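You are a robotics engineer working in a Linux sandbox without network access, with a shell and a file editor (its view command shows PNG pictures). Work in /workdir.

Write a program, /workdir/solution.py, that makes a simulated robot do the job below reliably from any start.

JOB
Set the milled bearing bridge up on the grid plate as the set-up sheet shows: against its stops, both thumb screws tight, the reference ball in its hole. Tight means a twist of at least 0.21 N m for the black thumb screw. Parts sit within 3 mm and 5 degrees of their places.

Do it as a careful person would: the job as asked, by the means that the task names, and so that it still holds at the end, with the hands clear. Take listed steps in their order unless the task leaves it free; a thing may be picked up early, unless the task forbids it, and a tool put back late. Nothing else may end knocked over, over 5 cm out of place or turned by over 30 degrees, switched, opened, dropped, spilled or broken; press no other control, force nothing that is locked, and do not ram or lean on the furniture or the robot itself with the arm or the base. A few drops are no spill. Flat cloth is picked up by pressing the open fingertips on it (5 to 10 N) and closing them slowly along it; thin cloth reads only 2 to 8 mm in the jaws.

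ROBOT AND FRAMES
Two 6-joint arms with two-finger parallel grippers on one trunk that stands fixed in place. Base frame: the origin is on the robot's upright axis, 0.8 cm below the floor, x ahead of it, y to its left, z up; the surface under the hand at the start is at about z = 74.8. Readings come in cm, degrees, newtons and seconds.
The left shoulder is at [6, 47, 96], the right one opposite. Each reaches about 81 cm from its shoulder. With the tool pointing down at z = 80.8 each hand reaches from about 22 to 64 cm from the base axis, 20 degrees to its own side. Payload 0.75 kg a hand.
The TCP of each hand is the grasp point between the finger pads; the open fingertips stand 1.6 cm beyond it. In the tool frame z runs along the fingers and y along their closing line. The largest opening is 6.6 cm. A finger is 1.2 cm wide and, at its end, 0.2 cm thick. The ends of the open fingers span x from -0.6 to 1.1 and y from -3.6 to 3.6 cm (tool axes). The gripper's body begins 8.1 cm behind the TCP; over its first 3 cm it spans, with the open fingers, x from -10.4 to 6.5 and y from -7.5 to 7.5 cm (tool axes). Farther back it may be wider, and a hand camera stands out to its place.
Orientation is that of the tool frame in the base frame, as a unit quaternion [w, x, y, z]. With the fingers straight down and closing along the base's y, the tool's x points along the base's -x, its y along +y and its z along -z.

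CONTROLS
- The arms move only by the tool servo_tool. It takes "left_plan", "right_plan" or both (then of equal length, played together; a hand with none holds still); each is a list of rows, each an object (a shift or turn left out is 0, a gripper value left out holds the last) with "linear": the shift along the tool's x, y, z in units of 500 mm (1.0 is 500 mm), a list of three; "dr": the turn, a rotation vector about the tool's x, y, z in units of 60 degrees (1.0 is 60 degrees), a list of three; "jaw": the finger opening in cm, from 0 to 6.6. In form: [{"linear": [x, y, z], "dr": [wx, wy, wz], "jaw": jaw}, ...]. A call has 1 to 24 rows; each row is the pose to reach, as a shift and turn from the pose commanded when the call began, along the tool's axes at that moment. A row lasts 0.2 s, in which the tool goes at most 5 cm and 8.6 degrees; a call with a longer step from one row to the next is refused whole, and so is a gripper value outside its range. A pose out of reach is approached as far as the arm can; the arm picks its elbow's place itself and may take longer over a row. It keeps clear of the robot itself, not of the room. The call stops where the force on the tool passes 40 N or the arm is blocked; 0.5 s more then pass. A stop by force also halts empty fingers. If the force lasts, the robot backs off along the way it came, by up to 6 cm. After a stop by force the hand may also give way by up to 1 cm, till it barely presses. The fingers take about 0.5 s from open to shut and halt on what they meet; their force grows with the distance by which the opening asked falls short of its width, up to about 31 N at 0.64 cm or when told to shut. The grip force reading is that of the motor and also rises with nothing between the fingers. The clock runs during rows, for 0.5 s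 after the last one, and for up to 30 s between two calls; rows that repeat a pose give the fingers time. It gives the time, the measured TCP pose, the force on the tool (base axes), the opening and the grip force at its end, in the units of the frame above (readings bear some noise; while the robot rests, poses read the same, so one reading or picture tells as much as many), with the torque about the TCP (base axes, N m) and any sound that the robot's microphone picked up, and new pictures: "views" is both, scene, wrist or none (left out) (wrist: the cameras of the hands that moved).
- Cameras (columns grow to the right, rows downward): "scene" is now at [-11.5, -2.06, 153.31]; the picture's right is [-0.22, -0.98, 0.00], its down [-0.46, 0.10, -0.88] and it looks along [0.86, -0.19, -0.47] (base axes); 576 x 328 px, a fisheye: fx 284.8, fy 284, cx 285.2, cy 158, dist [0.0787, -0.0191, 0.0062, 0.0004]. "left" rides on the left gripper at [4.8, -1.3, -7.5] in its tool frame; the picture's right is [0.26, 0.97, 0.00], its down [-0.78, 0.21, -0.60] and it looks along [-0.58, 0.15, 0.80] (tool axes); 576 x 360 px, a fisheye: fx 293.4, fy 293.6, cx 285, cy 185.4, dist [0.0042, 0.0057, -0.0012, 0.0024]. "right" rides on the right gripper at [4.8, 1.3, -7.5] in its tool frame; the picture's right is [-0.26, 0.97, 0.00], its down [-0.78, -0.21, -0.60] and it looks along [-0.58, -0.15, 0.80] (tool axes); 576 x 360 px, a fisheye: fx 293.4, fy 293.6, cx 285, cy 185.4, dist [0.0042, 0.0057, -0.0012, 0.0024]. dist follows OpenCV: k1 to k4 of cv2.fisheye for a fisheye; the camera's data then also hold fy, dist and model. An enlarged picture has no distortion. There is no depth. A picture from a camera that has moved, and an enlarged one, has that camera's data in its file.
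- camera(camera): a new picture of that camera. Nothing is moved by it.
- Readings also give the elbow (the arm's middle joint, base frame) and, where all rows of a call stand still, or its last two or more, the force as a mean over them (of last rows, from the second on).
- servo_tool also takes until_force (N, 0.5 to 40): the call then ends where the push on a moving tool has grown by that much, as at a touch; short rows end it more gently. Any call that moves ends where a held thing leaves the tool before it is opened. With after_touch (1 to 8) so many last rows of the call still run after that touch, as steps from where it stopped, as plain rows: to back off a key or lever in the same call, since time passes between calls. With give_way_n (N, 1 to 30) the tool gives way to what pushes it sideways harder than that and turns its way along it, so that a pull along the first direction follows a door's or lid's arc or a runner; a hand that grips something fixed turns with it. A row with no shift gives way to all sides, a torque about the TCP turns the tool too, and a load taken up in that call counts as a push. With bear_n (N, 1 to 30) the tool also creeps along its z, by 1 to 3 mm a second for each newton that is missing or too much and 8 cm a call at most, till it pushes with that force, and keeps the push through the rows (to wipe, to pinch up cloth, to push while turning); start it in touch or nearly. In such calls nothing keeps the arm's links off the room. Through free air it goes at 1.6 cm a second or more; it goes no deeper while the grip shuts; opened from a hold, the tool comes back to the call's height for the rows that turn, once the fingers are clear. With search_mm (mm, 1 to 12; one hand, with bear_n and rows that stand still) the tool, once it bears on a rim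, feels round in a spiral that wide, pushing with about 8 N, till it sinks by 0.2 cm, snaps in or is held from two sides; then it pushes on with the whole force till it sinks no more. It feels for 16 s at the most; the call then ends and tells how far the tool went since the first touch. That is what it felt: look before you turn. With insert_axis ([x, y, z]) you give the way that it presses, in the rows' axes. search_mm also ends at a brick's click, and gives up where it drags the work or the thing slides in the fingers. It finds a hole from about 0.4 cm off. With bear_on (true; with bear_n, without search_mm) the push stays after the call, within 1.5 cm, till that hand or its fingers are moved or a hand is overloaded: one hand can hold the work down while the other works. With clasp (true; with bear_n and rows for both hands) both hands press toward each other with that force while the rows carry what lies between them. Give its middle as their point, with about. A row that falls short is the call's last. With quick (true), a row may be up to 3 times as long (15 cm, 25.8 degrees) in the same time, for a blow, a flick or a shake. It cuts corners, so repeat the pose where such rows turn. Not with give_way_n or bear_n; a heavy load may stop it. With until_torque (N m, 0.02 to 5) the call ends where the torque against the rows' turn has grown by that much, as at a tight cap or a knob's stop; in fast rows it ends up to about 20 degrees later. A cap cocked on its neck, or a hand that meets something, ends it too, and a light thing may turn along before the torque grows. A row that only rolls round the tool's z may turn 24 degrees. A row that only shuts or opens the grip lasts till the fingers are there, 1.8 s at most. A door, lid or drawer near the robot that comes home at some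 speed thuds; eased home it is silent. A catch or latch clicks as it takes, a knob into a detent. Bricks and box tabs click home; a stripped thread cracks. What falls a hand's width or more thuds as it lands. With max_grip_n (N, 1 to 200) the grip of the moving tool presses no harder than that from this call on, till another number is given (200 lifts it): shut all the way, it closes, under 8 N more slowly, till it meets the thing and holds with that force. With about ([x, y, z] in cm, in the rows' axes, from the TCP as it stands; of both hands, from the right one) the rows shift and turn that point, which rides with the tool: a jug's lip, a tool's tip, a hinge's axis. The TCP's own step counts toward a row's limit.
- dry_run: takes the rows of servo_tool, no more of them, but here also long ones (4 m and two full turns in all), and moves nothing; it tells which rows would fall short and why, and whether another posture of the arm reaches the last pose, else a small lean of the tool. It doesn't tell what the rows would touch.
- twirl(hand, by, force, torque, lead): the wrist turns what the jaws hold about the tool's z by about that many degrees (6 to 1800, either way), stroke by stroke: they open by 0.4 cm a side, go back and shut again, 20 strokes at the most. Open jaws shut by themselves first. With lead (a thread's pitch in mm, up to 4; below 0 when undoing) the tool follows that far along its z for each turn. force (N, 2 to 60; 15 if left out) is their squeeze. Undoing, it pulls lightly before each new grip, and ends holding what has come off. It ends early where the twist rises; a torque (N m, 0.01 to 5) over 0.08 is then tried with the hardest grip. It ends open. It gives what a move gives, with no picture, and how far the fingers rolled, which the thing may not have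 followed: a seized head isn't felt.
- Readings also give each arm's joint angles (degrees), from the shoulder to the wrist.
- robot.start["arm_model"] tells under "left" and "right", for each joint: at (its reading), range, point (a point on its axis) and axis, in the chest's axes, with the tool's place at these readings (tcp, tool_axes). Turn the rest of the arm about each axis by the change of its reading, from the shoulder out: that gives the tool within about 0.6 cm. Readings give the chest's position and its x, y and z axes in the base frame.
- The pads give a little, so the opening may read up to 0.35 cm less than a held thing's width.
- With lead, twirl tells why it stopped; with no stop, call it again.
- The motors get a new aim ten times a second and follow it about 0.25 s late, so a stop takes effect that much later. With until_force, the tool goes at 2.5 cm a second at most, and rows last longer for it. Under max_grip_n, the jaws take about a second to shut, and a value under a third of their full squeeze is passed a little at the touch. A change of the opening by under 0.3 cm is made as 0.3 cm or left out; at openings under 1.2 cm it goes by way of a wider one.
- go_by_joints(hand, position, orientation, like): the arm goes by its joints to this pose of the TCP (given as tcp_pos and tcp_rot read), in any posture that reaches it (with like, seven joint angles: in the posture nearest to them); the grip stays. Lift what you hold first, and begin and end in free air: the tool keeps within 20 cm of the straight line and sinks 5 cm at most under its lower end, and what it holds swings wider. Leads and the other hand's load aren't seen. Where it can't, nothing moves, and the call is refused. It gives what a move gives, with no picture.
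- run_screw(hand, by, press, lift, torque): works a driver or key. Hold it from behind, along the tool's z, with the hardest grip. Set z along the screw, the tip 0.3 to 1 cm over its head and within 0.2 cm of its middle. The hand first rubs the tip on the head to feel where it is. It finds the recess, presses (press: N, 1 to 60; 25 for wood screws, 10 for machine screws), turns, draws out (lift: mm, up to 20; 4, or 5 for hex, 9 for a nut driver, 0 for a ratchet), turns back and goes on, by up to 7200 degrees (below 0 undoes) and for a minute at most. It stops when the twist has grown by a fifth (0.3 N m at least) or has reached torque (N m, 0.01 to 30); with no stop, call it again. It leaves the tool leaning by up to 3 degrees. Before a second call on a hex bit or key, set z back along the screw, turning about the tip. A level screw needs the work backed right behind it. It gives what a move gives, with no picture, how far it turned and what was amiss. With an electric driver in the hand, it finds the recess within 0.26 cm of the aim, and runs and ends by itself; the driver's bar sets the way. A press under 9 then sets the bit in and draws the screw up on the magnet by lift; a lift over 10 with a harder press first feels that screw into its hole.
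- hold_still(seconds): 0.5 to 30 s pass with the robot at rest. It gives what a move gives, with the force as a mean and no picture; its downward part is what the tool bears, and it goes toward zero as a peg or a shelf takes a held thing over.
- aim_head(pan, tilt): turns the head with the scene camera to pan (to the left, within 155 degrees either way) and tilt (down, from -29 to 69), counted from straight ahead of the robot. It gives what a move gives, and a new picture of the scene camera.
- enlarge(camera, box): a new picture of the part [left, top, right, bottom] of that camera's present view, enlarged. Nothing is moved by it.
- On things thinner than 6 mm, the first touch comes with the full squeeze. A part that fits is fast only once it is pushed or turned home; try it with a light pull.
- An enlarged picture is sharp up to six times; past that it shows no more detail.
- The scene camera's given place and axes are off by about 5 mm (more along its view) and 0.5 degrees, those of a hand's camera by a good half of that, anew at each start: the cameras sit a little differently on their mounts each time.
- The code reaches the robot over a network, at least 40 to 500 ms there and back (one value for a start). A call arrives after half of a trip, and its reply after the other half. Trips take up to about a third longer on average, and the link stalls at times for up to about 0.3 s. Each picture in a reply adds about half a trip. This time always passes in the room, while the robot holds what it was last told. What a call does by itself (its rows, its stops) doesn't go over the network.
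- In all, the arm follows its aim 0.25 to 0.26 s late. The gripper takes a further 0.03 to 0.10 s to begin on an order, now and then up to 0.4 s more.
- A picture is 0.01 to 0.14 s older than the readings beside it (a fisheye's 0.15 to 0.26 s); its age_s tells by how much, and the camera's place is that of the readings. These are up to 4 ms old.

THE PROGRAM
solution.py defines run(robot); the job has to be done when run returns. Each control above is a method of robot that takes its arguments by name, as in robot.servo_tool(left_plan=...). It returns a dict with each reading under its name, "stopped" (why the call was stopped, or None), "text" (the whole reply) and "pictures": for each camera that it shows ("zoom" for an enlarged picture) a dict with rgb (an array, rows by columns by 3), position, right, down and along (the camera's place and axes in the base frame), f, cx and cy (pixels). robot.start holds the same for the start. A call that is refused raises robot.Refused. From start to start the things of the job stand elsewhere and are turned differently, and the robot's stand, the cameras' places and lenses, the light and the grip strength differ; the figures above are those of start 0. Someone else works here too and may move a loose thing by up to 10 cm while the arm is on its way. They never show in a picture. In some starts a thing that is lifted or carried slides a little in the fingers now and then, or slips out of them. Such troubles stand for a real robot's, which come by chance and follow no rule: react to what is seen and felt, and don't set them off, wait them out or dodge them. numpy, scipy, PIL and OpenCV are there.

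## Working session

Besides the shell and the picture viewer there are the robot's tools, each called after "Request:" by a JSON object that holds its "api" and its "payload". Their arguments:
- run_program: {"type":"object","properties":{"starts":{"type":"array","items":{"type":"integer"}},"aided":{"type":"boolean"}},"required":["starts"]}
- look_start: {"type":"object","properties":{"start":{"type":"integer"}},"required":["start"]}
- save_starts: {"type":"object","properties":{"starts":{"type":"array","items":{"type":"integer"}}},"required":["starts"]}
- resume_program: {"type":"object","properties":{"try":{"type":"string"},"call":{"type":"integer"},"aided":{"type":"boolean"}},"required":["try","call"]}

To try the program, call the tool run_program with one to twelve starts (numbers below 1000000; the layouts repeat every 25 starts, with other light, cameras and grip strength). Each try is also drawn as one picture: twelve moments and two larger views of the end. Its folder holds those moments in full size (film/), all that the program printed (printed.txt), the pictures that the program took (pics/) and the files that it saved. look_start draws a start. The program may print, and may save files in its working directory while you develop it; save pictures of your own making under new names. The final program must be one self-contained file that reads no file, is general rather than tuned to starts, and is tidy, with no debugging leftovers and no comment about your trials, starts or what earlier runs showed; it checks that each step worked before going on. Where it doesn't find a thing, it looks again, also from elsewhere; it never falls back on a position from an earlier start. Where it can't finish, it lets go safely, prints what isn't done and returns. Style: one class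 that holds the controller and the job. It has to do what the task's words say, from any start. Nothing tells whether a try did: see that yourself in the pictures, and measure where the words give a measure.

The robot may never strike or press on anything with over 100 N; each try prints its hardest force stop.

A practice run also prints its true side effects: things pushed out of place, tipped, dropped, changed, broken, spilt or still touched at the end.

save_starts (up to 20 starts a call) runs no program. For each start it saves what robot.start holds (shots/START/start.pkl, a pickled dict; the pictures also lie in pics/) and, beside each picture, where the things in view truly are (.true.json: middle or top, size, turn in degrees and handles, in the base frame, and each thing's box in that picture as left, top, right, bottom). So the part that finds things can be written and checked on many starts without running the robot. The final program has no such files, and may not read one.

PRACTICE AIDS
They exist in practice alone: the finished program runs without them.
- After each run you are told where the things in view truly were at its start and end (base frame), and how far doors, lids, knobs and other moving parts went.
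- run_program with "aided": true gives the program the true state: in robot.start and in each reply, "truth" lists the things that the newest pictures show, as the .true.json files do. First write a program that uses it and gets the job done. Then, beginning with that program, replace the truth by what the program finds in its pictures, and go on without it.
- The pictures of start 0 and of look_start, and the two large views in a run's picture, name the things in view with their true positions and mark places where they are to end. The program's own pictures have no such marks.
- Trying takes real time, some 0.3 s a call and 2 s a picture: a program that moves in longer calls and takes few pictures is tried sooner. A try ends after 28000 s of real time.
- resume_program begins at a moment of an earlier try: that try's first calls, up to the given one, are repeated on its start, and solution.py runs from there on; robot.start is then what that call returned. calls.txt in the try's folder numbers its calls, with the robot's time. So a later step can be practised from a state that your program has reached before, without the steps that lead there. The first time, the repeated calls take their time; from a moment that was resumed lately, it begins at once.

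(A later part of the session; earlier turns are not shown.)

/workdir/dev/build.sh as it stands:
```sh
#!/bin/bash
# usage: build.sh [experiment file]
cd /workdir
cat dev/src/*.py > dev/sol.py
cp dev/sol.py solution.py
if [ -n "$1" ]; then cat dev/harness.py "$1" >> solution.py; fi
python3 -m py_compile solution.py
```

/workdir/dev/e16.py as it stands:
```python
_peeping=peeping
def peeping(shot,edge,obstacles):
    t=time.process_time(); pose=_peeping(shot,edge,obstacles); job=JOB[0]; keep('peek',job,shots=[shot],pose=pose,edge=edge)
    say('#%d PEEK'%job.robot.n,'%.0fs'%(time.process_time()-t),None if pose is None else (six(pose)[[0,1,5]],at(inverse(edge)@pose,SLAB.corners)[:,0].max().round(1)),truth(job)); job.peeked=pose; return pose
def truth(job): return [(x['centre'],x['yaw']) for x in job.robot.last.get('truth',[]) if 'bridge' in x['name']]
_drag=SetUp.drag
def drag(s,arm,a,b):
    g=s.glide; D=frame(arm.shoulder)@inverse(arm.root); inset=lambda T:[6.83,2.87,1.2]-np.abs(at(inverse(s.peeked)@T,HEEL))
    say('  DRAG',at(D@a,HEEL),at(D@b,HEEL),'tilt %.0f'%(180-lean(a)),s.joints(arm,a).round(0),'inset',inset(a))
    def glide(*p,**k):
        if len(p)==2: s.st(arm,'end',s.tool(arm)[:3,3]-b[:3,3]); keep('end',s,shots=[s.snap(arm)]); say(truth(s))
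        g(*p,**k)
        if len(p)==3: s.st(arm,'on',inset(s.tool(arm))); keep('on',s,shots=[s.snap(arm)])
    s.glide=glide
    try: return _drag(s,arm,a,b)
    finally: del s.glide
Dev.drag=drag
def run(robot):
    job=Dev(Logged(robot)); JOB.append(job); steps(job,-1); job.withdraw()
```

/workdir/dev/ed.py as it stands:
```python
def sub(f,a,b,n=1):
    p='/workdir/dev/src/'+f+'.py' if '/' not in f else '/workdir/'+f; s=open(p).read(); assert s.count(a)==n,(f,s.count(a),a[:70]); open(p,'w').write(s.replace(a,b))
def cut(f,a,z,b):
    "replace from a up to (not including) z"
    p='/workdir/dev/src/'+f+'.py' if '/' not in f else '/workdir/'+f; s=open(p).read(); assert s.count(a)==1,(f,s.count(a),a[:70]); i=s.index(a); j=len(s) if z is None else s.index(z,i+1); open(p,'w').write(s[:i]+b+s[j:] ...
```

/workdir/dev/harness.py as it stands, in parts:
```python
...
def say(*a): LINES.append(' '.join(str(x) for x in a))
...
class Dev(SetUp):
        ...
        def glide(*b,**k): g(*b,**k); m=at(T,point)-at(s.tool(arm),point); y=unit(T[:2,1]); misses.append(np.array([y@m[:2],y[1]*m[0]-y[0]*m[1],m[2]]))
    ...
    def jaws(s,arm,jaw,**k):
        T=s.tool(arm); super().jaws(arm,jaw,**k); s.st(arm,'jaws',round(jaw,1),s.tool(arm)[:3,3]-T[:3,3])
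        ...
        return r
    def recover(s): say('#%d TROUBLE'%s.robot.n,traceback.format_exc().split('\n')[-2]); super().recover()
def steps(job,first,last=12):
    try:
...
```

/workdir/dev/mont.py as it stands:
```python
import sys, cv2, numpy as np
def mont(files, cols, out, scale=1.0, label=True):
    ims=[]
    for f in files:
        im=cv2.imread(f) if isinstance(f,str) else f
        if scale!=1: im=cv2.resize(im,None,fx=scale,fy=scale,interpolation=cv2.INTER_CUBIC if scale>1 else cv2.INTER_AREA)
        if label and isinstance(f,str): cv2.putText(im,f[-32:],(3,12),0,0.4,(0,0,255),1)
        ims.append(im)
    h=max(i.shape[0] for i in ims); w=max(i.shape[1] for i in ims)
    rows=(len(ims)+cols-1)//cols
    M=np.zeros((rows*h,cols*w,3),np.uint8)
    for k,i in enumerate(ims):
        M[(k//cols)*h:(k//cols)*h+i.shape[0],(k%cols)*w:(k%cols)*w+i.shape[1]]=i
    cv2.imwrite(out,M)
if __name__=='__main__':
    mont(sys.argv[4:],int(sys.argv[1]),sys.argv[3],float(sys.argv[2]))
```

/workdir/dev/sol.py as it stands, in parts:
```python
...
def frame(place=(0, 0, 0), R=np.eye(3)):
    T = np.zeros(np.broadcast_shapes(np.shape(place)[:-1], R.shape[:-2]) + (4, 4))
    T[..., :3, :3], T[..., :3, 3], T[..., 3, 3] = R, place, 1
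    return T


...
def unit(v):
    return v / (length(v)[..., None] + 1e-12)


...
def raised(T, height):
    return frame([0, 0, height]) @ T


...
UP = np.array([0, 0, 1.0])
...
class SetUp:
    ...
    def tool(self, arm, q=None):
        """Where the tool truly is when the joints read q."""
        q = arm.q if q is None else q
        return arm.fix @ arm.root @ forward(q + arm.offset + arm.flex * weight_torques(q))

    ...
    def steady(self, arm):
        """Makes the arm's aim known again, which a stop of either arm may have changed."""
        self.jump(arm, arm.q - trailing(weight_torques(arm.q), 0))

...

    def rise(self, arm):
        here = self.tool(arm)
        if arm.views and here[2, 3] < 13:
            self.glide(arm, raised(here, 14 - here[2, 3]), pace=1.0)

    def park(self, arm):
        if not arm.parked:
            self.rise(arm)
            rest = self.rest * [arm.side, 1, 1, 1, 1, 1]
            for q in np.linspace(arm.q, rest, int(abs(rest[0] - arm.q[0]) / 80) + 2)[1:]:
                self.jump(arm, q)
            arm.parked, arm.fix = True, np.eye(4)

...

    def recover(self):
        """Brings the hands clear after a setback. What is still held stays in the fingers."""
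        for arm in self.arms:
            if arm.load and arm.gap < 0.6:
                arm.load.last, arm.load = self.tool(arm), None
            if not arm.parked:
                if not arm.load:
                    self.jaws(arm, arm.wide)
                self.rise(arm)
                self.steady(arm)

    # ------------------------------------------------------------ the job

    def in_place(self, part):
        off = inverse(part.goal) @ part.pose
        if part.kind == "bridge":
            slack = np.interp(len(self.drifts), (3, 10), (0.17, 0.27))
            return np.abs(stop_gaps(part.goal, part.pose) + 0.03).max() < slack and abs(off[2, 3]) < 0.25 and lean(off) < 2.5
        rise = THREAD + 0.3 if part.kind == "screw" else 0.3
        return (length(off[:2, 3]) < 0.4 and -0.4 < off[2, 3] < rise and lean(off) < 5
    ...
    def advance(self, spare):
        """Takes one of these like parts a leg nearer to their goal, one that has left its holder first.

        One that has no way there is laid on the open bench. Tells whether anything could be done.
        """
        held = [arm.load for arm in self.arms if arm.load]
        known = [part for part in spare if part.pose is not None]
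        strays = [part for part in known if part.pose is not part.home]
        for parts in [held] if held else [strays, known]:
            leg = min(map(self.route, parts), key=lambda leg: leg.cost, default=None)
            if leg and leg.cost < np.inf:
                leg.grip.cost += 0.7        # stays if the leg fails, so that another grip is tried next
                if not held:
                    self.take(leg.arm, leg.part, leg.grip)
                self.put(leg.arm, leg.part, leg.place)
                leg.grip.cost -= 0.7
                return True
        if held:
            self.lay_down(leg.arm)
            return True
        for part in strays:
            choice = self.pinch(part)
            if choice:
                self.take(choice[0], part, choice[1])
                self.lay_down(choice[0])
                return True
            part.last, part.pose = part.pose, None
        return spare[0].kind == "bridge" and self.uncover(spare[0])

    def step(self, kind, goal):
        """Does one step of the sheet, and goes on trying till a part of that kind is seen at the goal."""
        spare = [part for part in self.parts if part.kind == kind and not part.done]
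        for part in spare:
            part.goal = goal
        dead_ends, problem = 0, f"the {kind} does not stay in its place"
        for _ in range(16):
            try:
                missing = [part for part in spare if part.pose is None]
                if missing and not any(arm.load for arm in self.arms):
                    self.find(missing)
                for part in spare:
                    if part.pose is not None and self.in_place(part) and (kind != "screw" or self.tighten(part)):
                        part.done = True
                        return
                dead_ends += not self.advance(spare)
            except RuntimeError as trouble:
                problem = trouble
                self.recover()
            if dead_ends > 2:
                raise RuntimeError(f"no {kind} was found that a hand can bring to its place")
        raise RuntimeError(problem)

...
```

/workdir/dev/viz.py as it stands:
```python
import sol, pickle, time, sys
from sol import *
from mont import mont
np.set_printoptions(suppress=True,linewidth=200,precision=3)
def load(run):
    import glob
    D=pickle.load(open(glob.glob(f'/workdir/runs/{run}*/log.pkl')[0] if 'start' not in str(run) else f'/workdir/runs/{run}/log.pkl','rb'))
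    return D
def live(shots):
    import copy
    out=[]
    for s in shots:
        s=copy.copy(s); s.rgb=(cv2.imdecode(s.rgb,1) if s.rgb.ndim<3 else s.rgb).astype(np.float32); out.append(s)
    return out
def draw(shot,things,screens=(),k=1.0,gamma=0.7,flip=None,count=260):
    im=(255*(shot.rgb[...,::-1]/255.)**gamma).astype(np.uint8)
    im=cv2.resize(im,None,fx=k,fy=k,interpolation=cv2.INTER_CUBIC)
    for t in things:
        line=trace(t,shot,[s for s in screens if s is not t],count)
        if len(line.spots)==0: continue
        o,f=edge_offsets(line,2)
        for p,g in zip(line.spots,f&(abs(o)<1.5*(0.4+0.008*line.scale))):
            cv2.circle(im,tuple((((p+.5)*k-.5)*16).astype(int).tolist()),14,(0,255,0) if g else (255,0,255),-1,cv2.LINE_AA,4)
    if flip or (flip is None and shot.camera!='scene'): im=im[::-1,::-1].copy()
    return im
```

View /workdir/runs/049_start306/film.png

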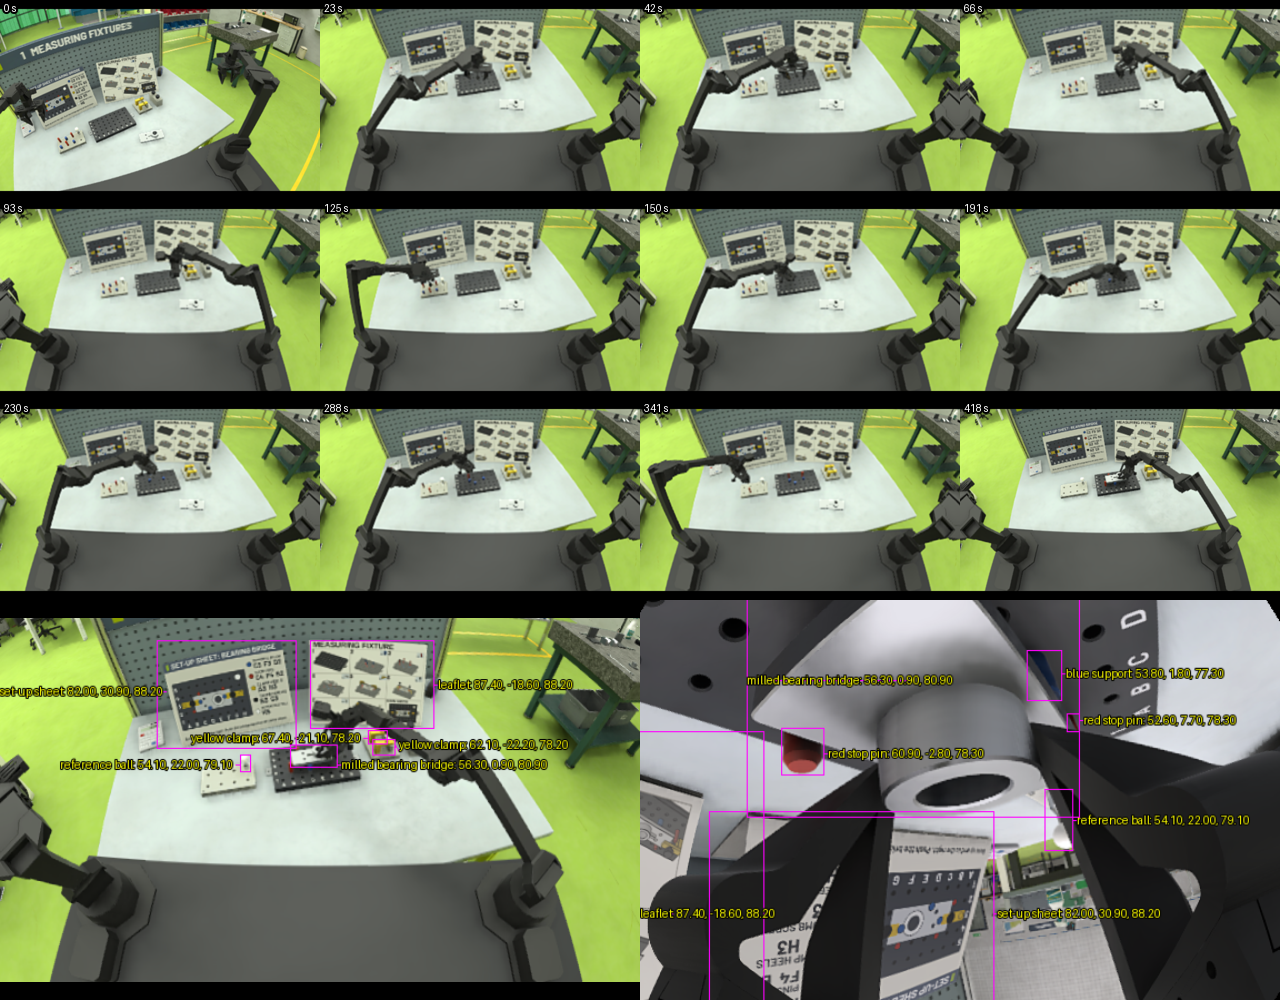

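```bash
cd /workdir/dev && python3 - <<'EOF'
from viz import *
D=load('049_start306')
arm=D['state']['arms'][1]
for e in D['log']:
    if 184<=e['n'] and e['name']=='servo_tool':
        r=e['r']; P=e['kw']['right_plan']
        print(e['n'],len(P),r['right_tcp_pos'],r['right_joint angles'],r['right_wrist_force'],r['right_ft_torque'],(r['stopped'] or '')[:20])
for e in D['log'][-2:]:
    print(e['r']['text'][:400]); 
    for row in e['kw']['right_plan'][:9]: print(np.array(row['linear'])*50,np.array(row['dr'])*60)
EOF
grep -l 'force on the tool' ../runs/0[2-4]*/trace.txt | while read f; do echo $f; grep -B3 'force on the tool' $f | grep -v TROUBLE | cut -c1-150 | head -8; done 2>/dev/null | tail -60
```

```text
185 8 [56.62, -1.4, 85.1] [34.5, 61.2, 0.0, 37.4, 32.3, 56.7, -60.7] [-17.2, -11.6, -2.0] [0.15, -0.17, -0.19] 
186 7 [56.46, -1.43, 84.58] [34.5, 61.2, 0.0, 38.4, 32.8, 56.1, -61.7] [10.6, 7.3, -3.0] [-0.26, 0.13, 0.16] 
187 9 [56.55, -1.38, 82.96] [34.5, 62.6, 0.0, 38.9, 33.5, 54.3, -62.9] [0.8, 0.1, -2.1] [-0.09, -0.02, 0.06] 
188 8 [56.82, -0.97, 82.37] [34.7, 66.0, 0.0, 33.0, 32.2, 57.1, -60.6] [2.8, 0.5, -5.3] [-0.04, 0.15, 0.12] 
189 9 [56.79, -0.93, 82.12] [34.7, 66.3, 0.0, 33.0, 32.5, 56.9, -60.5] [14.7, 9.9, -4.4] [-0.24, 0.02, 0.06] 
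190 8 [56.81, -1.09, 82.12] [34.5, 65.8, 0.0, 34.1, 33.1, 56.4, -61.0] [3.2, 0.5, -3.7] [0.04, 0.25, 0.16] 
191 9 [56.88, -0.83, 82.87] [34.7, 66.5, 0.0, 31.2, 31.9, 58.2, -59.8] [0.3, -0.9, -3.3] [-0.03, 0.18, 0.08] 
192 10 [56.91, -0.83, 82.34] [34.6, 66.6, 0.0, 32.0, 32.7, 57.2, -60.3] [-15.5, -9.7, -3.4] [0.17, -0.15, -0.17] 
193 8 [56.67, -1.05, 82.21] [34.7, 66.3, 0.0, 32.5, 32.0, 57.8, -60.1] [-22.3, -15.4, 0.6] [0.17, -0.2, -0.14] stopped in row 6 (ri
194 12 [56.51, -1.04, 82.78] [34.7, 66.2, 0.0, 31.6, 31.8, 59.3, -59.1] [-0.4, 0.1, -0.6] [-0.12, 0.09, 0.07] stopped in row 6 (ri
time_s: 414.9
left_tcp_pos: [16.55, 65.13, 105.77]
left_tcp_rot: [0.013, -0.498, 0.867, 0.007]
left_wrist_force: [-1.5, -0.4, -1.0]
left_ft_torque: [0.02, -0.1, 0.0]
left_finger_gap: 2.65
left_finger_force: 0.0
left_joint angles: [-59.8, -29.5, 0.0, 118.2, 0.1, 89.7, -0.1]
left_elbow: [1.21, 38.7, 125.0]
right_tcp_pos: [56.67, -1.05, 82.21]
right_tcp_rot: [0.246, -0.627, 0.709, 0.209]
right_wrist_
[-0.771 -0.077 -0.738] [ 0.37  -0.726  0.13 ]
[-0.846 -0.068 -0.88 ] [ 0.475 -0.617  0.005]
[-0.998 -0.052 -1.166] [ 0.685 -0.399 -0.22 ]
[-1.066 -0.031 -1.309] [ 0.756 -0.27  -0.321]
[0.809 0.309 0.45 ] [-0.493  0.878  0.668]
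[0.971 0.318 0.641] [-0.492  0.882  0.668]
[1.052 0.323 0.737] [-0.492  0.884  0.668]
[-0.097 -0.001 -0.302] [ 0.308  0.058 -0.016]
time_s: 416.6
left_tcp_pos: [16.55, 65.13, 105.77]
left_tcp_rot: [0.013, -0.498, 0.867, 0.007]
left_wrist_force: [-1.6, -1.3, -0.8]
left_ft_torque: [0.0, -0.1, -0.01]
left_finger_gap: 2.65
left_finger_force: 0.1
left_joint angles: [-59.8, -29.5, 0.0, 118.2, 0.1, 89.7, -0.1]
left_elbow: [1.21, 38.7, 125.0]
right_tcp_pos: [56.51, -1.04, 82.78]
right_tcp_rot: [0.242, -0.626, 0.71, 0.213]
right_wrist_
[-3.244 -0.71  -2.969] [ 2.205 -3.094 -1.473]
[-3.368 -0.703 -3.145] [ 2.206 -3.096 -1.473]
[-3.729 -0.681 -3.656] [ 2.209 -3.102 -1.47 ]
[-4.292 -0.647 -4.451] [ 2.213 -3.111 -1.466]
[-4.999 -0.602 -5.455] [ 2.218 -3.123 -1.461]
[-5.782 -0.55  -6.567] [ 2.224 -3.138 -1.454]
[-6.563 -0.496 -7.681] [ 2.23  -3.153 -1.446]
[-6.254 -0.368 -7.46 ] [ 1.449 -2.275 -0.837]
[-6.249 -0.294 -7.56 ] [ 1.01  -1.783 -0.49 ]
../runs/024_start6/trace.txt
  #154 settle [-0.07  0.12  0.05] turn [ 0.2 -0.   0.1] q [ 38.  55.  55.  14.  39. -12.] gap 3.04 F [ 1. -3. -1.]
  #155 sink [-0.04 -0.02  0.11] gap 3.04 F [  5. -11.  -0.]
  #156 jaws 0 [0.12 0.07 0.02] gap 1.46 F [-2.  4.  1.]
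   !!#157 servo_tool stopped in row 10 (right hand): the force on the tool passed its limit at 40 N (the readings are from after the stop); the comman
   !!#158 servo_tool stopped in row 7 (right hand): the force on the tool passed its limit at 40 N (the readings are from after the stop); the command
../runs/025_start0/trace.txt
   fit[6] spot support pose [-33.84  -3.26  -0.26] d [-0.03  0.05  0.04] [-0.  -0.3 -0.4] merit 0.94
  #85 settle [-0.09 -0.   -0.07] turn [-0.2  0.1 -0.1] q [ -1.  28. 107. -37.  55. 122.] gap 2.95 F [ 0.  4. -2.]
  #86 sink [0.02 0.01 0.07] gap 2.95 F [-1. -3. -0.]
   !!#87 servo_tool stopped in row 1 (left hand): the force on the tool passed its limit a []
../runs/026_start12/trace.txt
  #198 settle [-0.06 -0.04 -0.15] turn [ 0.   0.1 -0.1] q [ 45.  55.  58.  23.  27. -36.] gap 2.55 F [ 2. -4. -1.]
  #199 sink [-0.12  0.12  0.33] gap 2.55 F [ 1. -3.  0.]
  #200 jaws 0 [ 0.08  0.03 -0.04] gap 0.92 F [ 5. -9.  0.]
   !!#201 servo_tool stopped in row 7 (right hand): the force on the tool passed its limit  []
../runs/026_start21/trace.txt
   fit[8] spot support pose [-4.6  -6.08  0.  ] d [ 0.01 -0.07 -0.03] [-0.1 -0.2  0.9] merit 0.98
  #84 settle [0.06 0.12 0.1 ] turn [ 0.1  0.3 -0.2] q [ 54.  49.  70. -39.  38.  66.] gap 2.99 F [ 4. -3. -2.]
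  #85 sink [-0.09  0.14  0.2 ] gap 2.99 F [-9.  8. -1.]
   !!#86 servo_tool stopped in row 1 (right hand): the force on the tool passed its limit  []
../runs/048_start34/trace.txt
  #606 settle [ 0.11 -0.08 -0.31] turn [-0.3  0.2  0.1] q [ 10.  46.  75. -63.  29.  85.] gap 4.18 F [ 1.  1. -0.]
  #607 sink [0.08 0.01 0.04] gap 4.18 F [-1.  6. -1.]
  #608 jaws 0 [-0.32  0.01  0.05] gap 2.67 F [-1.  4. -1.]
   !!#609 servo_tool stopped in row 12 (right hand): the force on the tool passed its limit []
../runs/049_start306/trace.txt
  #189 sink [-0.04 -0.02 -0.06] gap 4.35 F [-7. 16. -4.]
  #191 settle [-0.04  0.13  0.34] [-0.01 -0.12 -0.39] turn [ 0.2 -0.1 -0.2] q [ 35.  66.  32.  32.  58. -60.] gap 4.35 F [ 1.  0. -3.]
  #192 sink [0.01 0.03 0.16] gap 4.35 F [  6. -17.  -3.]
   !!#193 servo_tool stopped in row 6 (right hand): the force on the tool passed its limit  []
  #193 settle turn [ 1.   0.3 -0.1] q [ 35.  66.  33.  32.  58. -60.] gap 4.35 F [ 11. -25.   1.]
   !!#194 servo_tool stopped in row 6 (right hand): the force on the tool passed its limit  []
```

```bash
cd /workdir/dev && python3 - <<'EOF'
from ed import *
cut('50_control','    def rise(self, arm):','    def park(','''    def rise(self, arm):
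        """Lifts the hand clear, and draws it back as it does so: a stretched arm's friction reads as a great force."""
        here = self.tool(arm)
        if arm.views and here[2, 3] < 13:
            height = 14 - here[2, 3]
            straight = min(5.5 if arm.load and arm.load.kind == "screw" else 2.5, height)
            back = 2 * unit((arm.root - here)[:3, 3] * [1, 1, 0])
            self.glide(arm, raised(here, straight), frame(back + height * UP) @ here, pace=1.0)

''')
sub('70_job','''                leg.grip.cost += 0.7        # stays if the leg fails, so that another grip is tried next
''','''                cost = leg.grip.cost
                leg.grip.cost += 0.7 + 0.4 * cost       # stays if the leg fails, so that another grip is tried next
''')
sub('70_job','''                leg.grip.cost -= 0.7
''','''                leg.grip.cost = cost
''')
cut('70_job','    def recover(self):','    # ------------------------------------------------------------ the job','''    def recover(self, tries=4):
        """Brings the hands clear after a setback. What is still held stays in the fingers, unless it is stuck."""
        try:
            for arm in self.arms:
                if arm.load and (arm.gap < 0.6 or tries < 3):
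                    arm.load.last, arm.load = self.tool(arm), None
                if not arm.parked:
                    if not arm.load:
                        self.jaws(arm, arm.wide)
                    self.rise(arm)
                    self.steady(arm)
        except RuntimeError:
            if tries == 1:
                raise
            self.recover(tries - 1)

''')
sub('70_job','for _ in range(16):','for _ in range(24):')
sub('dev/harness.py',"def recover(s): say('#%d TROUBLE'%s.robot.n,traceback.format_exc().split('\\n')[-2]); super().recover()","def recover(s,*a): say('#%d TROUBLE'%s.robot.n,traceback.format_exc().split('\\n')[-2]); super().recover(*a)")
EOF
cd .. && bash dev/build.sh dev/e16.py; grep -B8 -A14 TROUBLE runs/049_start305/trace.txt | cut -c1-160; cat dev/plan.py
```

```text
  #205 dip 0.56 [-0.1  -0.04 -0.51] tip [-7.59 -3.1  -0.74] gap 1.06 F [-7. -5. -2.]
  #206 jaws 2.6 [-0.05  0.07  0.01] gap 2.57 F [ 2.  2. -0.]
   fit[23] spot pin pose [-7.48 -3.01  0.01] d [ 0.01 -0.01  0.01] [ 0.1 -0.1 -0.3] merit 0.98
CHECKPOINT 5 call 208 t 490.2
#208 TAKE bridge right tilt 38 width 4.4 cost 1.1 [ 25.6 -16.5  -2.1   0.    0.   -6.7]
   fit[24] spot bridge pose [ 25.67 -16.21  -2.05] d [0.08 0.26 0.01] [-0.1 -0.1 -1.2] merit 0.03
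   fit[25] spot bridge pose [ 24.06 -11.38  -0.69] d [-1.61  5.06  1.36] [ 0.9 -3.1 12.7] merit 0.15
   fit[26] spot bridge pose [ 23.98 -11.22  -0.74] d [-0.07  0.15 -0.05] [0.4 0.1 0.7] merit 0.16
#215 TROUBLE RuntimeError: the bridge is not where it was expected
  #216 jaws 5.8 [ 0.01 -0.01  0.  ] gap 5.76 F [ 0.  2. -2.]
   fit[27] find bridge pose [ 20.17 -19.76  -2.22] d [ 0.23  0.07 -0.17] [-0.3  0.3  0.1] merit 0.81
   fit[28] find bridge pose [ 20.15 -19.81  -2.17] d [-0.02  0.06 -0.12] [-0.2  0.6  0.3] merit 0.46
   fit[29] find bridge pose [24.27 -1.7   0.34] d [0.07 0.27 0.33] [-5.5  5.   4.9] merit 0.42
   fit[30] find bridge pose [23.81 -1.5   1.83] d [0.26 0.02 0.15] [10.2  3.9 -1.2] merit 0.30
   fit[31] find bridge pose [23.16 -2.16  3.19] d [-0.08  0.04 -0.02] [-5.1  3.   8.2] merit 0.29
  #220 found scene bridge 6s [ 20.2 -19.8  -2.2  -0.4   0.3  -9.9]
   fit[32] confirm bridge pose [ 20.09 -19.94  -2.13] d [-0.1  -0.18  0.09] [ 0.  -0.6 -0.3] merit 0.85
#224 TAKE bridge right tilt 38 width 4.4 cost 1.1 [ 20.1 -19.9  -2.1  -0.3  -0.3 -10.2]
   fit[33] spot bridge pose [ 20.18 -20.13  -2.1 ] d [ 0.1  -0.21  0.03] [ 0.7 -0.1 -0.5] merit 0.78
  #227 settle [ 0.22 -0.08 -0.1 ] turn [-0.3 -0.   0. ] q [  18.   23.  128.   94.   25. -130.] gap 5.76 F [-0.  4. -2.]
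  #228 sink [ 0.01 -0.11 -0.05] gap 5.76 F [ 1. -2. -2.]
  #229 jaws 0 [0.01 0.05 0.03] gap 4.34 F [-1. -1. -0.]
#230 PUT bridge [-0.  -0.5  2.   0.   0.   0. ]
from lay import *
TR={'support':[(-29.7,1.3),(-33.9,-3.5),(-25.5,-3.5)],'pin':[(-33.9,1.3),(-25.5,1.3),(-29.7,-3.5)],'ball':[(-21.3,1.3)],'clamp':[(21.3,.28),(21.3,5.7)],'screw':[(35,.28),(35,5.7)]}
def make(n,cls=SetUp,robot=None):
    job=cls(robot or Record(start=start(1))); job.base=inverse(true_plate(n))
    job.fences.append(body(shape(box((-40, 19), (-63, 63), (78.5, 85))), job.base))
    for a in job.arms:
        a.root=job.base@frame(a.shoulder); a.views=[0]*7 if length(a.root[:2,3])<92 else []
    left={k:list(v) for k,v in TR.items()}
    for p in job.parts:
        if p.kind=='bridge': p.pose=true_bridge(n)
        else: p.home=p.pose=frame([*left[p.kind].pop(),STORED[p.kind]])
    for kinds in (RACKED, ("clamp",), ("screw",)): job.fixed.append(holder(kinds[0],[p.pose for p in job.parts if p.kind in kinds]))
    return job
def gname(part,g):
    t=np.degrees(np.arccos(-g.pose[2,2])); return ('e' if g.width>6 else '')+'%d'%round(t*(-1 if g.pose[2,0]>0 else 1))+('s' if g.cost>=2+(g.width>6)+(g.pose[2,0]>0) else '')
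def pname(part,P):
    h=[k for k,v in HOLES.items() if length(v[:2]-P[:2,3])<.1]; return (h[0] if h else '(%d,%d)'%tuple(P[:2,3]))+('/%d'%round(bearing(P[:3,0])) if part.kind=='clamp' else '')
if __name__=='__main__':
  for n in map(int,sys.argv[1:]):
    t=time.time(); job=make(n); out=[]
    for kind,name,goal in SHEET:
        spare=[p for p in job.parts if p.kind==kind and not p.done]; legs=[]
        for p in spare: p.goal=goal
        part=min(spare,key=lambda p:job.route(p).cost) if len(spare)>1 else spare[0]; part.done=True
        try:
            if part.pose is None: raise RuntimeError
            while not job.in_place(part) and len(legs)<6:
                L=job.route(part); a,g,P=L.arm,L.grip,L.place
                if L.cost==np.inf: raise RuntimeError
                legs.append(a.name[0].upper()+gname(part,g)+'>'+pname(part,P)); part.pose=P
            if kind=='screw':
                for c in job.parts:
                    if c.kind=='clamp': c.pose=c.goal
                a,g,h=job.stroke(part); legs.append('turn'+a.name[0].upper()+gname(part,g)+':%d'%np.ptp(h))
        except RuntimeError as e: legs.append('FAIL'); part.pose=goal
        out.append(kind[:2]+' '+' '.join(legs))
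    print(n,'%.0fs'%(time.time()-t),' | '.join(out),flush=True)
```

Request:
{"api": "run_program", "payload": {"starts": [34,306,308,309,310,311,312,313,314,315,316,317], "aided": true}}

```text
start 34: the program ran to its end; ended at 1899 s after 938 calls; force stops 3, the hardest at 55 N; side effects: none; picture: runs/050_start34/film.png
truly, at the start (base frame, cm): blue support middle [61.4, 24.3, 76.5], turned -89.0 degrees; red stop pin middle [61.4, 20.1, 77.4], turned -89.0 degrees; blue support middle [61.5, 15.9, 76.5], turned -89.0 degrees; red stop pin middle [66.2, 24.4, 77.4], turned -89.0 degrees; blue support middle [66.2, 20.2, 76.5], turned -89.0 degrees; red stop pin middle [66.3, 16.0, 77.4], turned -89.0 degrees; reference ball middle [66.4, 11.8, 78.4], turned -89.0 degrees; milled bearing bridge middle [52.4, -39.4, 75.8], turned -92.0 degrees; yellow clamp middle [66.0, -33.1, 77.5], turned -89.0 degrees; yellow clamp middle [71.4, -33.0, 77.5], turned -89.0 degrees; black thumb screw middle [71.6, -44.4, 78.3], turned -89.0 degrees
truly, at the end (base frame, cm): blue support middle [62.3, -8.0, 76.7], turned -150.0 degrees; red stop pin middle [62.2, -2.0, 77.6], turned -133.0 degrees; reference ball middle [71.5, -19.9, 78.6], turned -115.0 degrees; milled bearing bridge middle [64.8, -9.4, 79.8], turned -87.0 degrees; yellow clamp middle [65.3, -1.2, 77.7], turned -87.0 degrees; yellow clamp middle [65.4, -17.7, 77.7], turned 93.0 degrees; black thumb screw middle [65.4, -17.0, 79.1], turned -92.0 degrees; black thumb screw middle [65.2, -2.0, 79.1], turned -54.0 degrees

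start 306: the program ran to its end; ended at 1201 s after 568 calls; force stops 1, the hardest at 40 N; side effects: none; picture: runs/050_start306/film.png
truly, at the start (base frame, cm): blue support middle [46.9, 33.4, 77.1], turned -78.0 degrees; red stop pin middle [47.7, 29.2, 78.1], turned -78.0 degrees; blue support middle [48.6, 25.1, 77.1], turned -78.0 degrees; red stop pin middle [51.6, 34.3, 78.1], turned -78.0 degrees; blue support middle [52.4, 30.2, 77.1], turned -78.0 degrees; red stop pin middle [53.3, 26.1, 78.1], turned -78.0 degrees; reference ball middle [54.1, 22.0, 79.1], turned -78.0 degrees; milled bearing bridge middle [39.1, -19.6, 76.5], turned -96.0 degrees; yellow clamp middle [62.1, -22.2, 78.2], turned -78.0 degrees; yellow clamp middle [67.4, -21.1, 78.2], turned -78.0 degrees; black thumb screw middle [64.4, -33.3, 79.0], turned -78.0 degrees; black thumb screw middle [69.7, -32.2, 79.0], turned -78.0 degrees; set-up sheet middle [82.0, 30.9, 88.2], turned -73.0 degrees
truly, at the end (base frame, cm): blue support middle [53.8, 1.8, 77.3], turned -48.0 degrees; red stop pin middle [52.6, 7.8, 78.4], turned -123.0 degrees; reference ball middle [65.0, -8.1, 79.3], turned -106.0 degrees; milled bearing bridge middle [56.6, 1.0, 80.5], turned -79.0 degrees; yellow clamp middle [55.4, 9.0, 78.4], turned -78.0 degrees; yellow clamp middle [58.7, -7.1, 78.4], turned 104.0 degrees; black thumb screw middle [55.5, 8.3, 79.8], turned -18.0 degrees; black thumb screw middle [58.6, -6.4, 79.8], turned -78.0 degrees

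start 308: the program ran to its end; ended at 1344 s after 588 calls; force stops 0; side effects: none; picture: runs/050_start308/film.png
truly, at the start (base frame, cm): blue support middle [49.6, 30.9, 75.6], turned -82.0 degrees; red stop pin middle [50.2, 26.8, 76.6], turned -82.0 degrees; blue support middle [50.7, 22.6, 75.6], turned -82.0 degrees; red stop pin middle [54.4, 31.6, 76.6], turned -82.0 degrees; blue support middle [54.9, 27.4, 75.6], turned -82.0 degrees; red stop pin middle [55.5, 23.2, 76.6], turned -82.0 degrees; reference ball middle [56.1, 19.1, 77.6], turned -82.0 degrees; milled bearing bridge middle [50.0, -25.6, 75.0], turned -88.0 degrees; yellow clamp middle [60.9, -25.5, 76.7], turned -82.0 degrees; yellow clamp middle [66.3, -24.8, 76.7], turned -82.0 degrees; black thumb screw middle [62.5, -36.8, 77.5], turned -82.0 degrees; black thumb screw middle [67.8, -36.0, 77.5], turned -82.0 degrees; set-up sheet middle [77.4, 27.6, 86.6], turned -66.0 degrees
truly, at the end (base frame, cm): blue support middle [54.3, -1.0, 75.8], turned -62.0 degrees; red stop pin middle [53.5, 4.9, 76.8], turned -147.0 degrees; red stop pin middle [59.9, 2.7, 76.8], turned -65.0 degrees; reference ball middle [64.8, -11.7, 77.8], turned -143.0 degrees; milled bearing bridge middle [57.0, -2.1, 79.0], turned -82.0 degrees; yellow clamp middle [56.4, 6.1, 76.9], turned -82.0 degrees; yellow clamp middle [58.5, -10.3, 76.9], turned 99.0 degrees; black thumb screw middle [58.5, -9.6, 78.3], turned -93.0 degrees; black thumb screw middle [56.5, 5.3, 78.3], turned -124.0 degrees

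start 309: the program ran to its end; ended at 1358 s after 593 calls; force stops 0; side effects: none; picture: runs/050_start309/film.png
truly, at the start (base frame, cm): blue support middle [51.4, 24.1, 75.5], turned -89.0 degrees; red stop pin middle [51.5, 19.9, 76.4], turned -89.0 degrees; blue support middle [51.5, 15.7, 75.5], turned -89.0 degrees; red stop pin middle [56.2, 24.2, 76.4], turned -89.0 degrees; blue support middle [56.3, 20.0, 75.5], turned -89.0 degrees; red stop pin middle [56.3, 15.8, 76.4], turned -89.0 degrees; reference ball middle [56.4, 11.6, 77.5], turned -89.0 degrees; milled bearing bridge middle [42.4, -39.6, 74.8], turned -92.0 degrees; yellow clamp middle [56.0, -33.3, 76.6], turned -89.0 degrees; yellow clamp middle [61.4, -33.2, 76.6], turned -89.0 degrees; black thumb screw middle [56.2, -44.6, 77.4], turned -89.0 degrees; black thumb screw middle [61.6, -44.5, 77.4], turned -89.0 degrees
truly, at the end (base frame, cm): blue support middle [52.3, -8.2, 75.7], turned -44.0 degrees; red stop pin middle [52.2, -2.1, 76.7], turned -134.0 degrees; reference ball middle [61.5, -20.0, 77.7], turned -139.0 degrees; milled bearing bridge middle [54.9, -9.5, 78.8], turned -89.0 degrees; yellow clamp middle [55.5, -17.9, 76.8], turned 91.0 degrees; yellow clamp middle [55.2, -1.4, 76.8], turned -89.0 degrees; black thumb screw middle [55.4, -17.1, 78.2], turned -103.0 degrees; black thumb screw middle [55.2, -2.1, 78.2], turned -45.0 degrees

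start 310: the program ran to its end; ended at 1850 s after 793 calls; force stops 0; side effects: none; picture: runs/050_start310/film.png
truly, at the start (base frame, cm): blue support middle [50.6, 28.6, 76.9], turned -85.0 degrees; red stop pin middle [50.9, 24.5, 77.8], turned -85.0 degrees; blue support middle [51.3, 20.3, 76.9], turned -85.0 degrees; red stop pin middle [55.3, 29.1, 77.8], turned -85.0 degrees; blue support middle [55.7, 24.9, 76.9], turned -85.0 degrees; red stop pin middle [56.1, 20.7, 77.8], turned -85.0 degrees; reference ball middle [56.5, 16.5, 78.8], turned -85.0 degrees; milled bearing bridge middle [37.1, -31.0, 76.2], turned -74.0 degrees; yellow clamp middle [59.4, -28.3, 78.0], turned -85.0 degrees; yellow clamp middle [64.8, -27.8, 78.0], turned -85.0 degrees; black thumb screw middle [60.4, -39.6, 78.8], turned -85.0 degrees; black thumb screw middle [65.8, -39.1, 78.8], turned -85.0 degrees
truly, at the end (base frame, cm): blue support middle [53.9, -3.5, 77.1], turned -149.0 degrees; red stop pin middle [72.4, -5.9, 75.2], turned -2.0 degrees; red stop pin middle [53.3, 2.5, 78.1], turned 163.0 degrees; reference ball middle [63.9, -14.7, 79.0], turned -114.0 degrees; milled bearing bridge middle [56.6, -4.6, 80.2], turned -85.0 degrees; yellow clamp middle [56.3, 3.5, 78.1], turned -82.0 degrees; yellow clamp middle [57.8, -12.9, 78.1], turned 94.0 degrees; black thumb screw middle [57.7, -12.2, 79.5], turned -112.0 degrees; black thumb screw middle [56.3, 2.8, 79.5], turned -120.0 degrees

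start 311: the program ran to its end; ended at 1246 s after 585 calls; force stops 0; side effects: none; picture: runs/050_start311/film.png
truly, at the start (base frame, cm): reference ball middle [57.9, 11.3, 78.9], turned -89.0 degrees; milled bearing bridge middle [37.5, -26.0, 76.3], turned -113.0 degrees; yellow clamp middle [57.3, -33.6, 78.0], turned -89.0 degrees; yellow clamp middle [62.7, -33.5, 78.0], turned -89.0 degrees; black thumb screw middle [57.4, -44.9, 78.8], turned -89.0 degrees; black thumb screw middle [62.8, -44.9, 78.8], turned -89.0 degrees
truly, at the end (base frame, cm): blue support middle [53.7, -8.5, 77.1], turned -30.0 degrees; red stop pin middle [53.7, -2.5, 78.1], turned -76.0 degrees; reference ball middle [62.9, -20.4, 79.1], turned -120.0 degrees; milled bearing bridge middle [56.4, -9.9, 80.3], turned -89.0 degrees; yellow clamp middle [56.9, -18.2, 78.2], turned 89.0 degrees; yellow clamp middle [56.6, -1.7, 78.2], turned -90.0 degrees; black thumb screw middle [56.8, -17.4, 79.6], turned -82.0 degrees; black thumb screw middle [56.7, -2.4, 79.6], turned -98.0 degrees

start 312: the program ran to its end; ended at 1209 s after 569 calls; force stops 0; side effects: none; picture: runs/050_start312/film.png
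truly, at the start (base frame, cm): blue support middle [46.4, 26.5, 76.4], turned -81.0 degrees; red stop pin middle [47.0, 22.4, 77.3], turned -81.0 degrees; blue support middle [47.7, 18.3, 76.4], turned -81.0 degrees; red stop pin middle [51.1, 27.3, 77.3], turned -81.0 degrees; blue support middle [51.8, 23.2, 76.4], turned -81.0 degrees; red stop pin middle [52.4, 19.0, 77.3], turned -81.0 degrees; reference ball middle [53.1, 14.9, 78.3], turned -81.0 degrees; milled bearing bridge middle [50.9, -30.9, 75.7], turned -78.0 degrees; yellow clamp middle [59.1, -29.6, 77.5], turned -81.0 degrees; yellow clamp middle [64.4, -28.8, 77.5], turned -81.0 degrees; black thumb screw middle [60.9, -40.8, 78.3], turned -81.0 degrees; black thumb screw middle [66.2, -40.0, 78.3], turned -81.0 degrees; set-up sheet middle [79.8, 22.1, 87.4], turned -77.0 degrees
truly, at the end (base frame, cm): blue support middle [51.9, -5.3, 76.6], turned -36.0 degrees; red stop pin middle [50.9, 0.6, 77.6], turned -67.0 degrees; reference ball middle [62.6, -15.7, 78.5], turned -125.0 degrees; milled bearing bridge middle [54.6, -6.3, 79.7], turned -80.0 degrees; yellow clamp middle [56.3, -14.4, 77.6], turned 101.0 degrees; yellow clamp middle [53.8, 1.8, 77.6], turned -80.0 degrees; black thumb screw middle [56.2, -13.7, 79.0], turned -116.0 degrees; black thumb screw middle [53.9, 1.1, 79.0], turned -135.0 degrees

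start 313: the program ran to its end; ended at 1403 s after 635 calls; force stops 2, the hardest at 40 N; side effects: none; picture: runs/050_start313/film.png
truly, at the start (base frame, cm): blue support middle [49.6, 31.2, 76.0], turned -83.0 degrees; red stop pin middle [50.1, 27.1, 77.0], turned -83.0 degrees; blue support middle [50.6, 22.9, 76.0], turned -83.0 degrees; red stop pin middle [54.4, 31.8, 77.0], turned -83.0 degrees; blue support middle [54.9, 27.7, 76.0], turned -83.0 degrees; red stop pin middle [55.4, 23.5, 77.0], turned -83.0 degrees; reference ball middle [55.9, 19.3, 78.0], turned -83.0 degrees; milled bearing bridge middle [36.4, -18.8, 75.3], turned -45.0 degrees; yellow clamp middle [60.3, -25.3, 77.1], turned -83.0 degrees; yellow clamp middle [65.6, -24.7, 77.1], turned -83.0 degrees; black thumb screw middle [61.7, -36.6, 77.9], turned -83.0 degrees; black thumb screw middle [67.0, -35.9, 77.9], turned -83.0 degrees
truly, at the end (base frame, cm): blue support middle [53.9, -0.7, 76.2], turned -63.0 degrees; red stop pin middle [53.2, 5.2, 77.2], turned -109.0 degrees; red stop pin middle [59.6, 2.9, 77.2], turned -61.0 degrees; reference ball middle [64.3, -11.6, 78.2], turned -142.0 degrees; milled bearing bridge middle [56.7, -1.9, 79.3], turned -83.0 degrees; yellow clamp middle [56.2, 6.3, 77.3], turned -81.0 degrees; yellow clamp middle [58.0, -10.1, 77.3], turned 99.0 degrees; black thumb screw middle [58.0, -9.3, 78.7], turned -118.0 degrees; black thumb screw middle [56.2, 5.6, 78.7], turned -118.0 degrees

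start 314: the program ran to its end; ended at 1310 s after 606 calls; force stops 0; side effects: none; picture: runs/050_start314/film.png
truly, at the start (base frame, cm): blue support middle [50.8, 30.3, 75.6], turned -83.0 degrees; red stop pin middle [51.3, 26.1, 76.6], turned -83.0 degrees; blue support middle [51.8, 21.9, 75.6], turned -83.0 degrees; red stop pin middle [55.6, 30.8, 76.6], turned -83.0 degrees; blue support middle [56.1, 26.7, 75.6], turned -83.0 degrees; red stop pin middle [56.6, 22.5, 76.6], turned -83.0 degrees; reference ball middle [57.1, 18.3, 77.6], turned -83.0 degrees; milled bearing bridge middle [41.2, -30.6, 74.9], turned -91.0 degrees; yellow clamp middle [61.3, -26.4, 76.7], turned -83.0 degrees; yellow clamp middle [66.6, -25.7, 76.7], turned -83.0 degrees; black thumb screw middle [62.6, -37.6, 77.5], turned -83.0 degrees; black thumb screw middle [68.0, -37.0, 77.5], turned -83.0 degrees; set-up sheet middle [74.4, 23.6, 86.6], turned -69.0 degrees
truly, at the end (base frame, cm): blue support middle [55.1, -1.8, 75.8], turned -52.0 degrees; red stop pin middle [54.3, 4.2, 76.8], turned -83.0 degrees; red stop pin middle [60.7, 1.9, 76.8], turned -55.0 degrees; reference ball middle [65.4, -12.6, 77.8], turned -114.0 degrees; milled bearing bridge middle [57.7, -2.9, 78.9], turned -84.0 degrees; yellow clamp middle [57.2, 5.3, 76.9], turned -83.0 degrees; yellow clamp middle [59.1, -11.1, 76.9], turned 99.0 degrees; black thumb screw middle [59.1, -10.4, 78.3], turned -110.0 degrees; black thumb screw middle [57.3, 4.6, 78.3], turned -125.0 degrees

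start 315: the program ran to its end; ended at 56 s after 37 calls; force stops 0; side effects: none; picture: runs/050_start315/film.png
truly, at the start (base frame, cm): blue support middle [48.9, -34.2, 76.3], turned -148.0 degrees; red stop pin middle [45.4, -36.5, 77.2], turned -148.0 degrees; blue support middle [41.8, -38.7, 76.3], turned -148.0 degrees; red stop pin middle [51.5, -38.3, 77.2], turned -148.0 degrees; blue support middle [47.9, -40.5, 76.3], turned -148.0 degrees; red stop pin middle [44.4, -42.8, 77.2], turned -148.0 degrees; reference ball middle [40.8, -45.0, 78.2], turned -148.0 degrees; yellow clamp middle [2.3, -68.0, 77.4], turned -148.0 degrees; yellow clamp middle [5.2, -72.6, 77.4], turned -148.0 degrees; black thumb screw middle [-4.4, -78.6, 78.2], turned -148.0 degrees; leaflet middle [13.2, -87.5, 87.3], turned -142.0 degrees; set-up sheet middle [56.5, -64.0, 87.3], turned -146.0 degrees
truly, at the end (base frame, cm): blue support middle [48.9, -34.2, 76.3], turned -148.0 degrees; red stop pin middle [45.4, -36.5, 77.2], turned -148.0 degrees; blue support middle [41.8, -38.7, 76.3], turned -148.0 degrees; red stop pin middle [51.5, -38.3, 77.2], turned -148.0 degrees; blue support middle [47.9, -40.5, 76.3], turned -148.0 degrees; red stop pin middle [44.4, -42.8, 77.2], turned -148.0 degrees; reference ball middle [40.8, -45.0, 78.2], turned -148.0 degrees; yellow clamp middle [2.3, -68.0, 77.4], turned -148.0 degrees; yellow clamp middle [5.2, -72.6, 77.4], turned -148.0 degrees; black thumb screw middle [-7.3, -74.1, 78.2], turned -148.0 degrees; black thumb screw middle [-4.4, -78.6, 78.2], turned -148.0 degrees; leaflet middle [13.2, -87.5, 87.3], turned -142.0 degrees
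Traceback (most recent call last):
  File "solution.py", line 1741, in steps
    if first<0: job.prepare(); say('plate',six(inverse(job.base)),[len(a.views) for a in job.arms]); checkpoint(job,'p')
                ~~~~~~~~~~~^^
  File "solution.py", line 1606, in prepare
    self.find_plate()
    ~~~~~~~~~~~~~~~^^
  File "solution.py", line 969, in find_plate
    raise RuntimeError("the grid plate was not found")
RuntimeError: the grid plate was not found

start 316: the program ran to its end; ended at 1483 s after 626 calls; force stops 0; side effects: none; picture: runs/050_start316/film.png
truly, at the start (base frame, cm): blue support middle [46.8, 31.7, 75.7], turned -79.0 degrees; red stop pin middle [47.6, 27.6, 76.6], turned -79.0 degrees; blue support middle [48.4, 23.5, 75.7], turned -79.0 degrees; red stop pin middle [51.5, 32.7, 76.6], turned -79.0 degrees; blue support middle [52.3, 28.5, 75.7], turned -79.0 degrees; red stop pin middle [53.1, 24.4, 76.6], turned -79.0 degrees; reference ball middle [54.0, 20.3, 77.6], turned -79.0 degrees; milled bearing bridge middle [48.5, -29.1, 75.0], turned -65.0 degrees; yellow clamp middle [61.7, -23.9, 76.8], turned -79.0 degrees; yellow clamp middle [67.0, -22.8, 76.8], turned -79.0 degrees; black thumb screw middle [63.9, -35.0, 77.6], turned -79.0 degrees; black thumb screw middle [69.2, -33.9, 77.6], turned -79.0 degrees; set-up sheet middle [78.8, 31.6, 86.7], turned -89.0 degrees
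truly, at the end (base frame, cm): red stop pin middle [52.3, 6.1, 76.9], turned -120.0 degrees; reference ball middle [64.7, -9.9, 77.8], turned -110.0 degrees; milled bearing bridge middle [56.3, -0.8, 79.0], turned -78.0 degrees; yellow clamp middle [55.2, 7.4, 76.9], turned -77.0 degrees; yellow clamp middle [58.3, -8.8, 76.9], turned 103.0 degrees; black thumb screw middle [58.2, -8.1, 78.3], turned -68.0 degrees; black thumb screw middle [55.3, 6.6, 78.3], turned -98.0 degrees

start 317: the program ran to its end; ended at 1397 s after 605 calls; force stops 0; side effects: none; picture: runs/050_start317/film.png
truly, at the start (base frame, cm): blue support middle [51.5, 29.1, 76.2], turned -85.0 degrees; red stop pin middle [51.9, 24.9, 77.2], turned -85.0 degrees; blue support middle [52.2, 20.7, 76.2], turned -85.0 degrees; red stop pin middle [56.3, 29.5, 77.2], turned -85.0 degrees; blue support middle [56.7, 25.3, 76.2], turned -85.0 degrees; red stop pin middle [57.0, 21.1, 77.2], turned -85.0 degrees; reference ball middle [57.4, 16.9, 78.2], turned -85.0 degrees; milled bearing bridge middle [38.0, -22.5, 75.6], turned -74.0 degrees; yellow clamp middle [60.0, -27.9, 77.3], turned -85.0 degrees; yellow clamp middle [65.4, -27.4, 77.3], turned -85.0 degrees; black thumb screw middle [61.0, -39.2, 78.1], turned -85.0 degrees; black thumb screw middle [66.4, -38.7, 78.1], turned -85.0 degrees; set-up sheet middle [78.0, 20.4, 87.2], turned -90.0 degrees
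truly, at the end (base frame, cm): blue support middle [54.6, -3.1, 76.4], turned -58.0 degrees; red stop pin middle [54.1, 2.9, 77.4], turned -139.0 degrees; reference ball middle [64.6, -14.3, 78.4], turned -128.0 degrees; milled bearing bridge middle [57.3, -4.3, 79.6], turned -85.0 degrees; yellow clamp middle [57.1, 3.9, 77.5], turned -84.0 degrees; yellow clamp middle [58.4, -12.5, 77.5], turned 96.0 degrees; black thumb screw middle [58.4, -11.8, 78.9], turned -74.0 degrees; black thumb screw middle [57.1, 3.1, 78.9], turned -106.0 degrees
```

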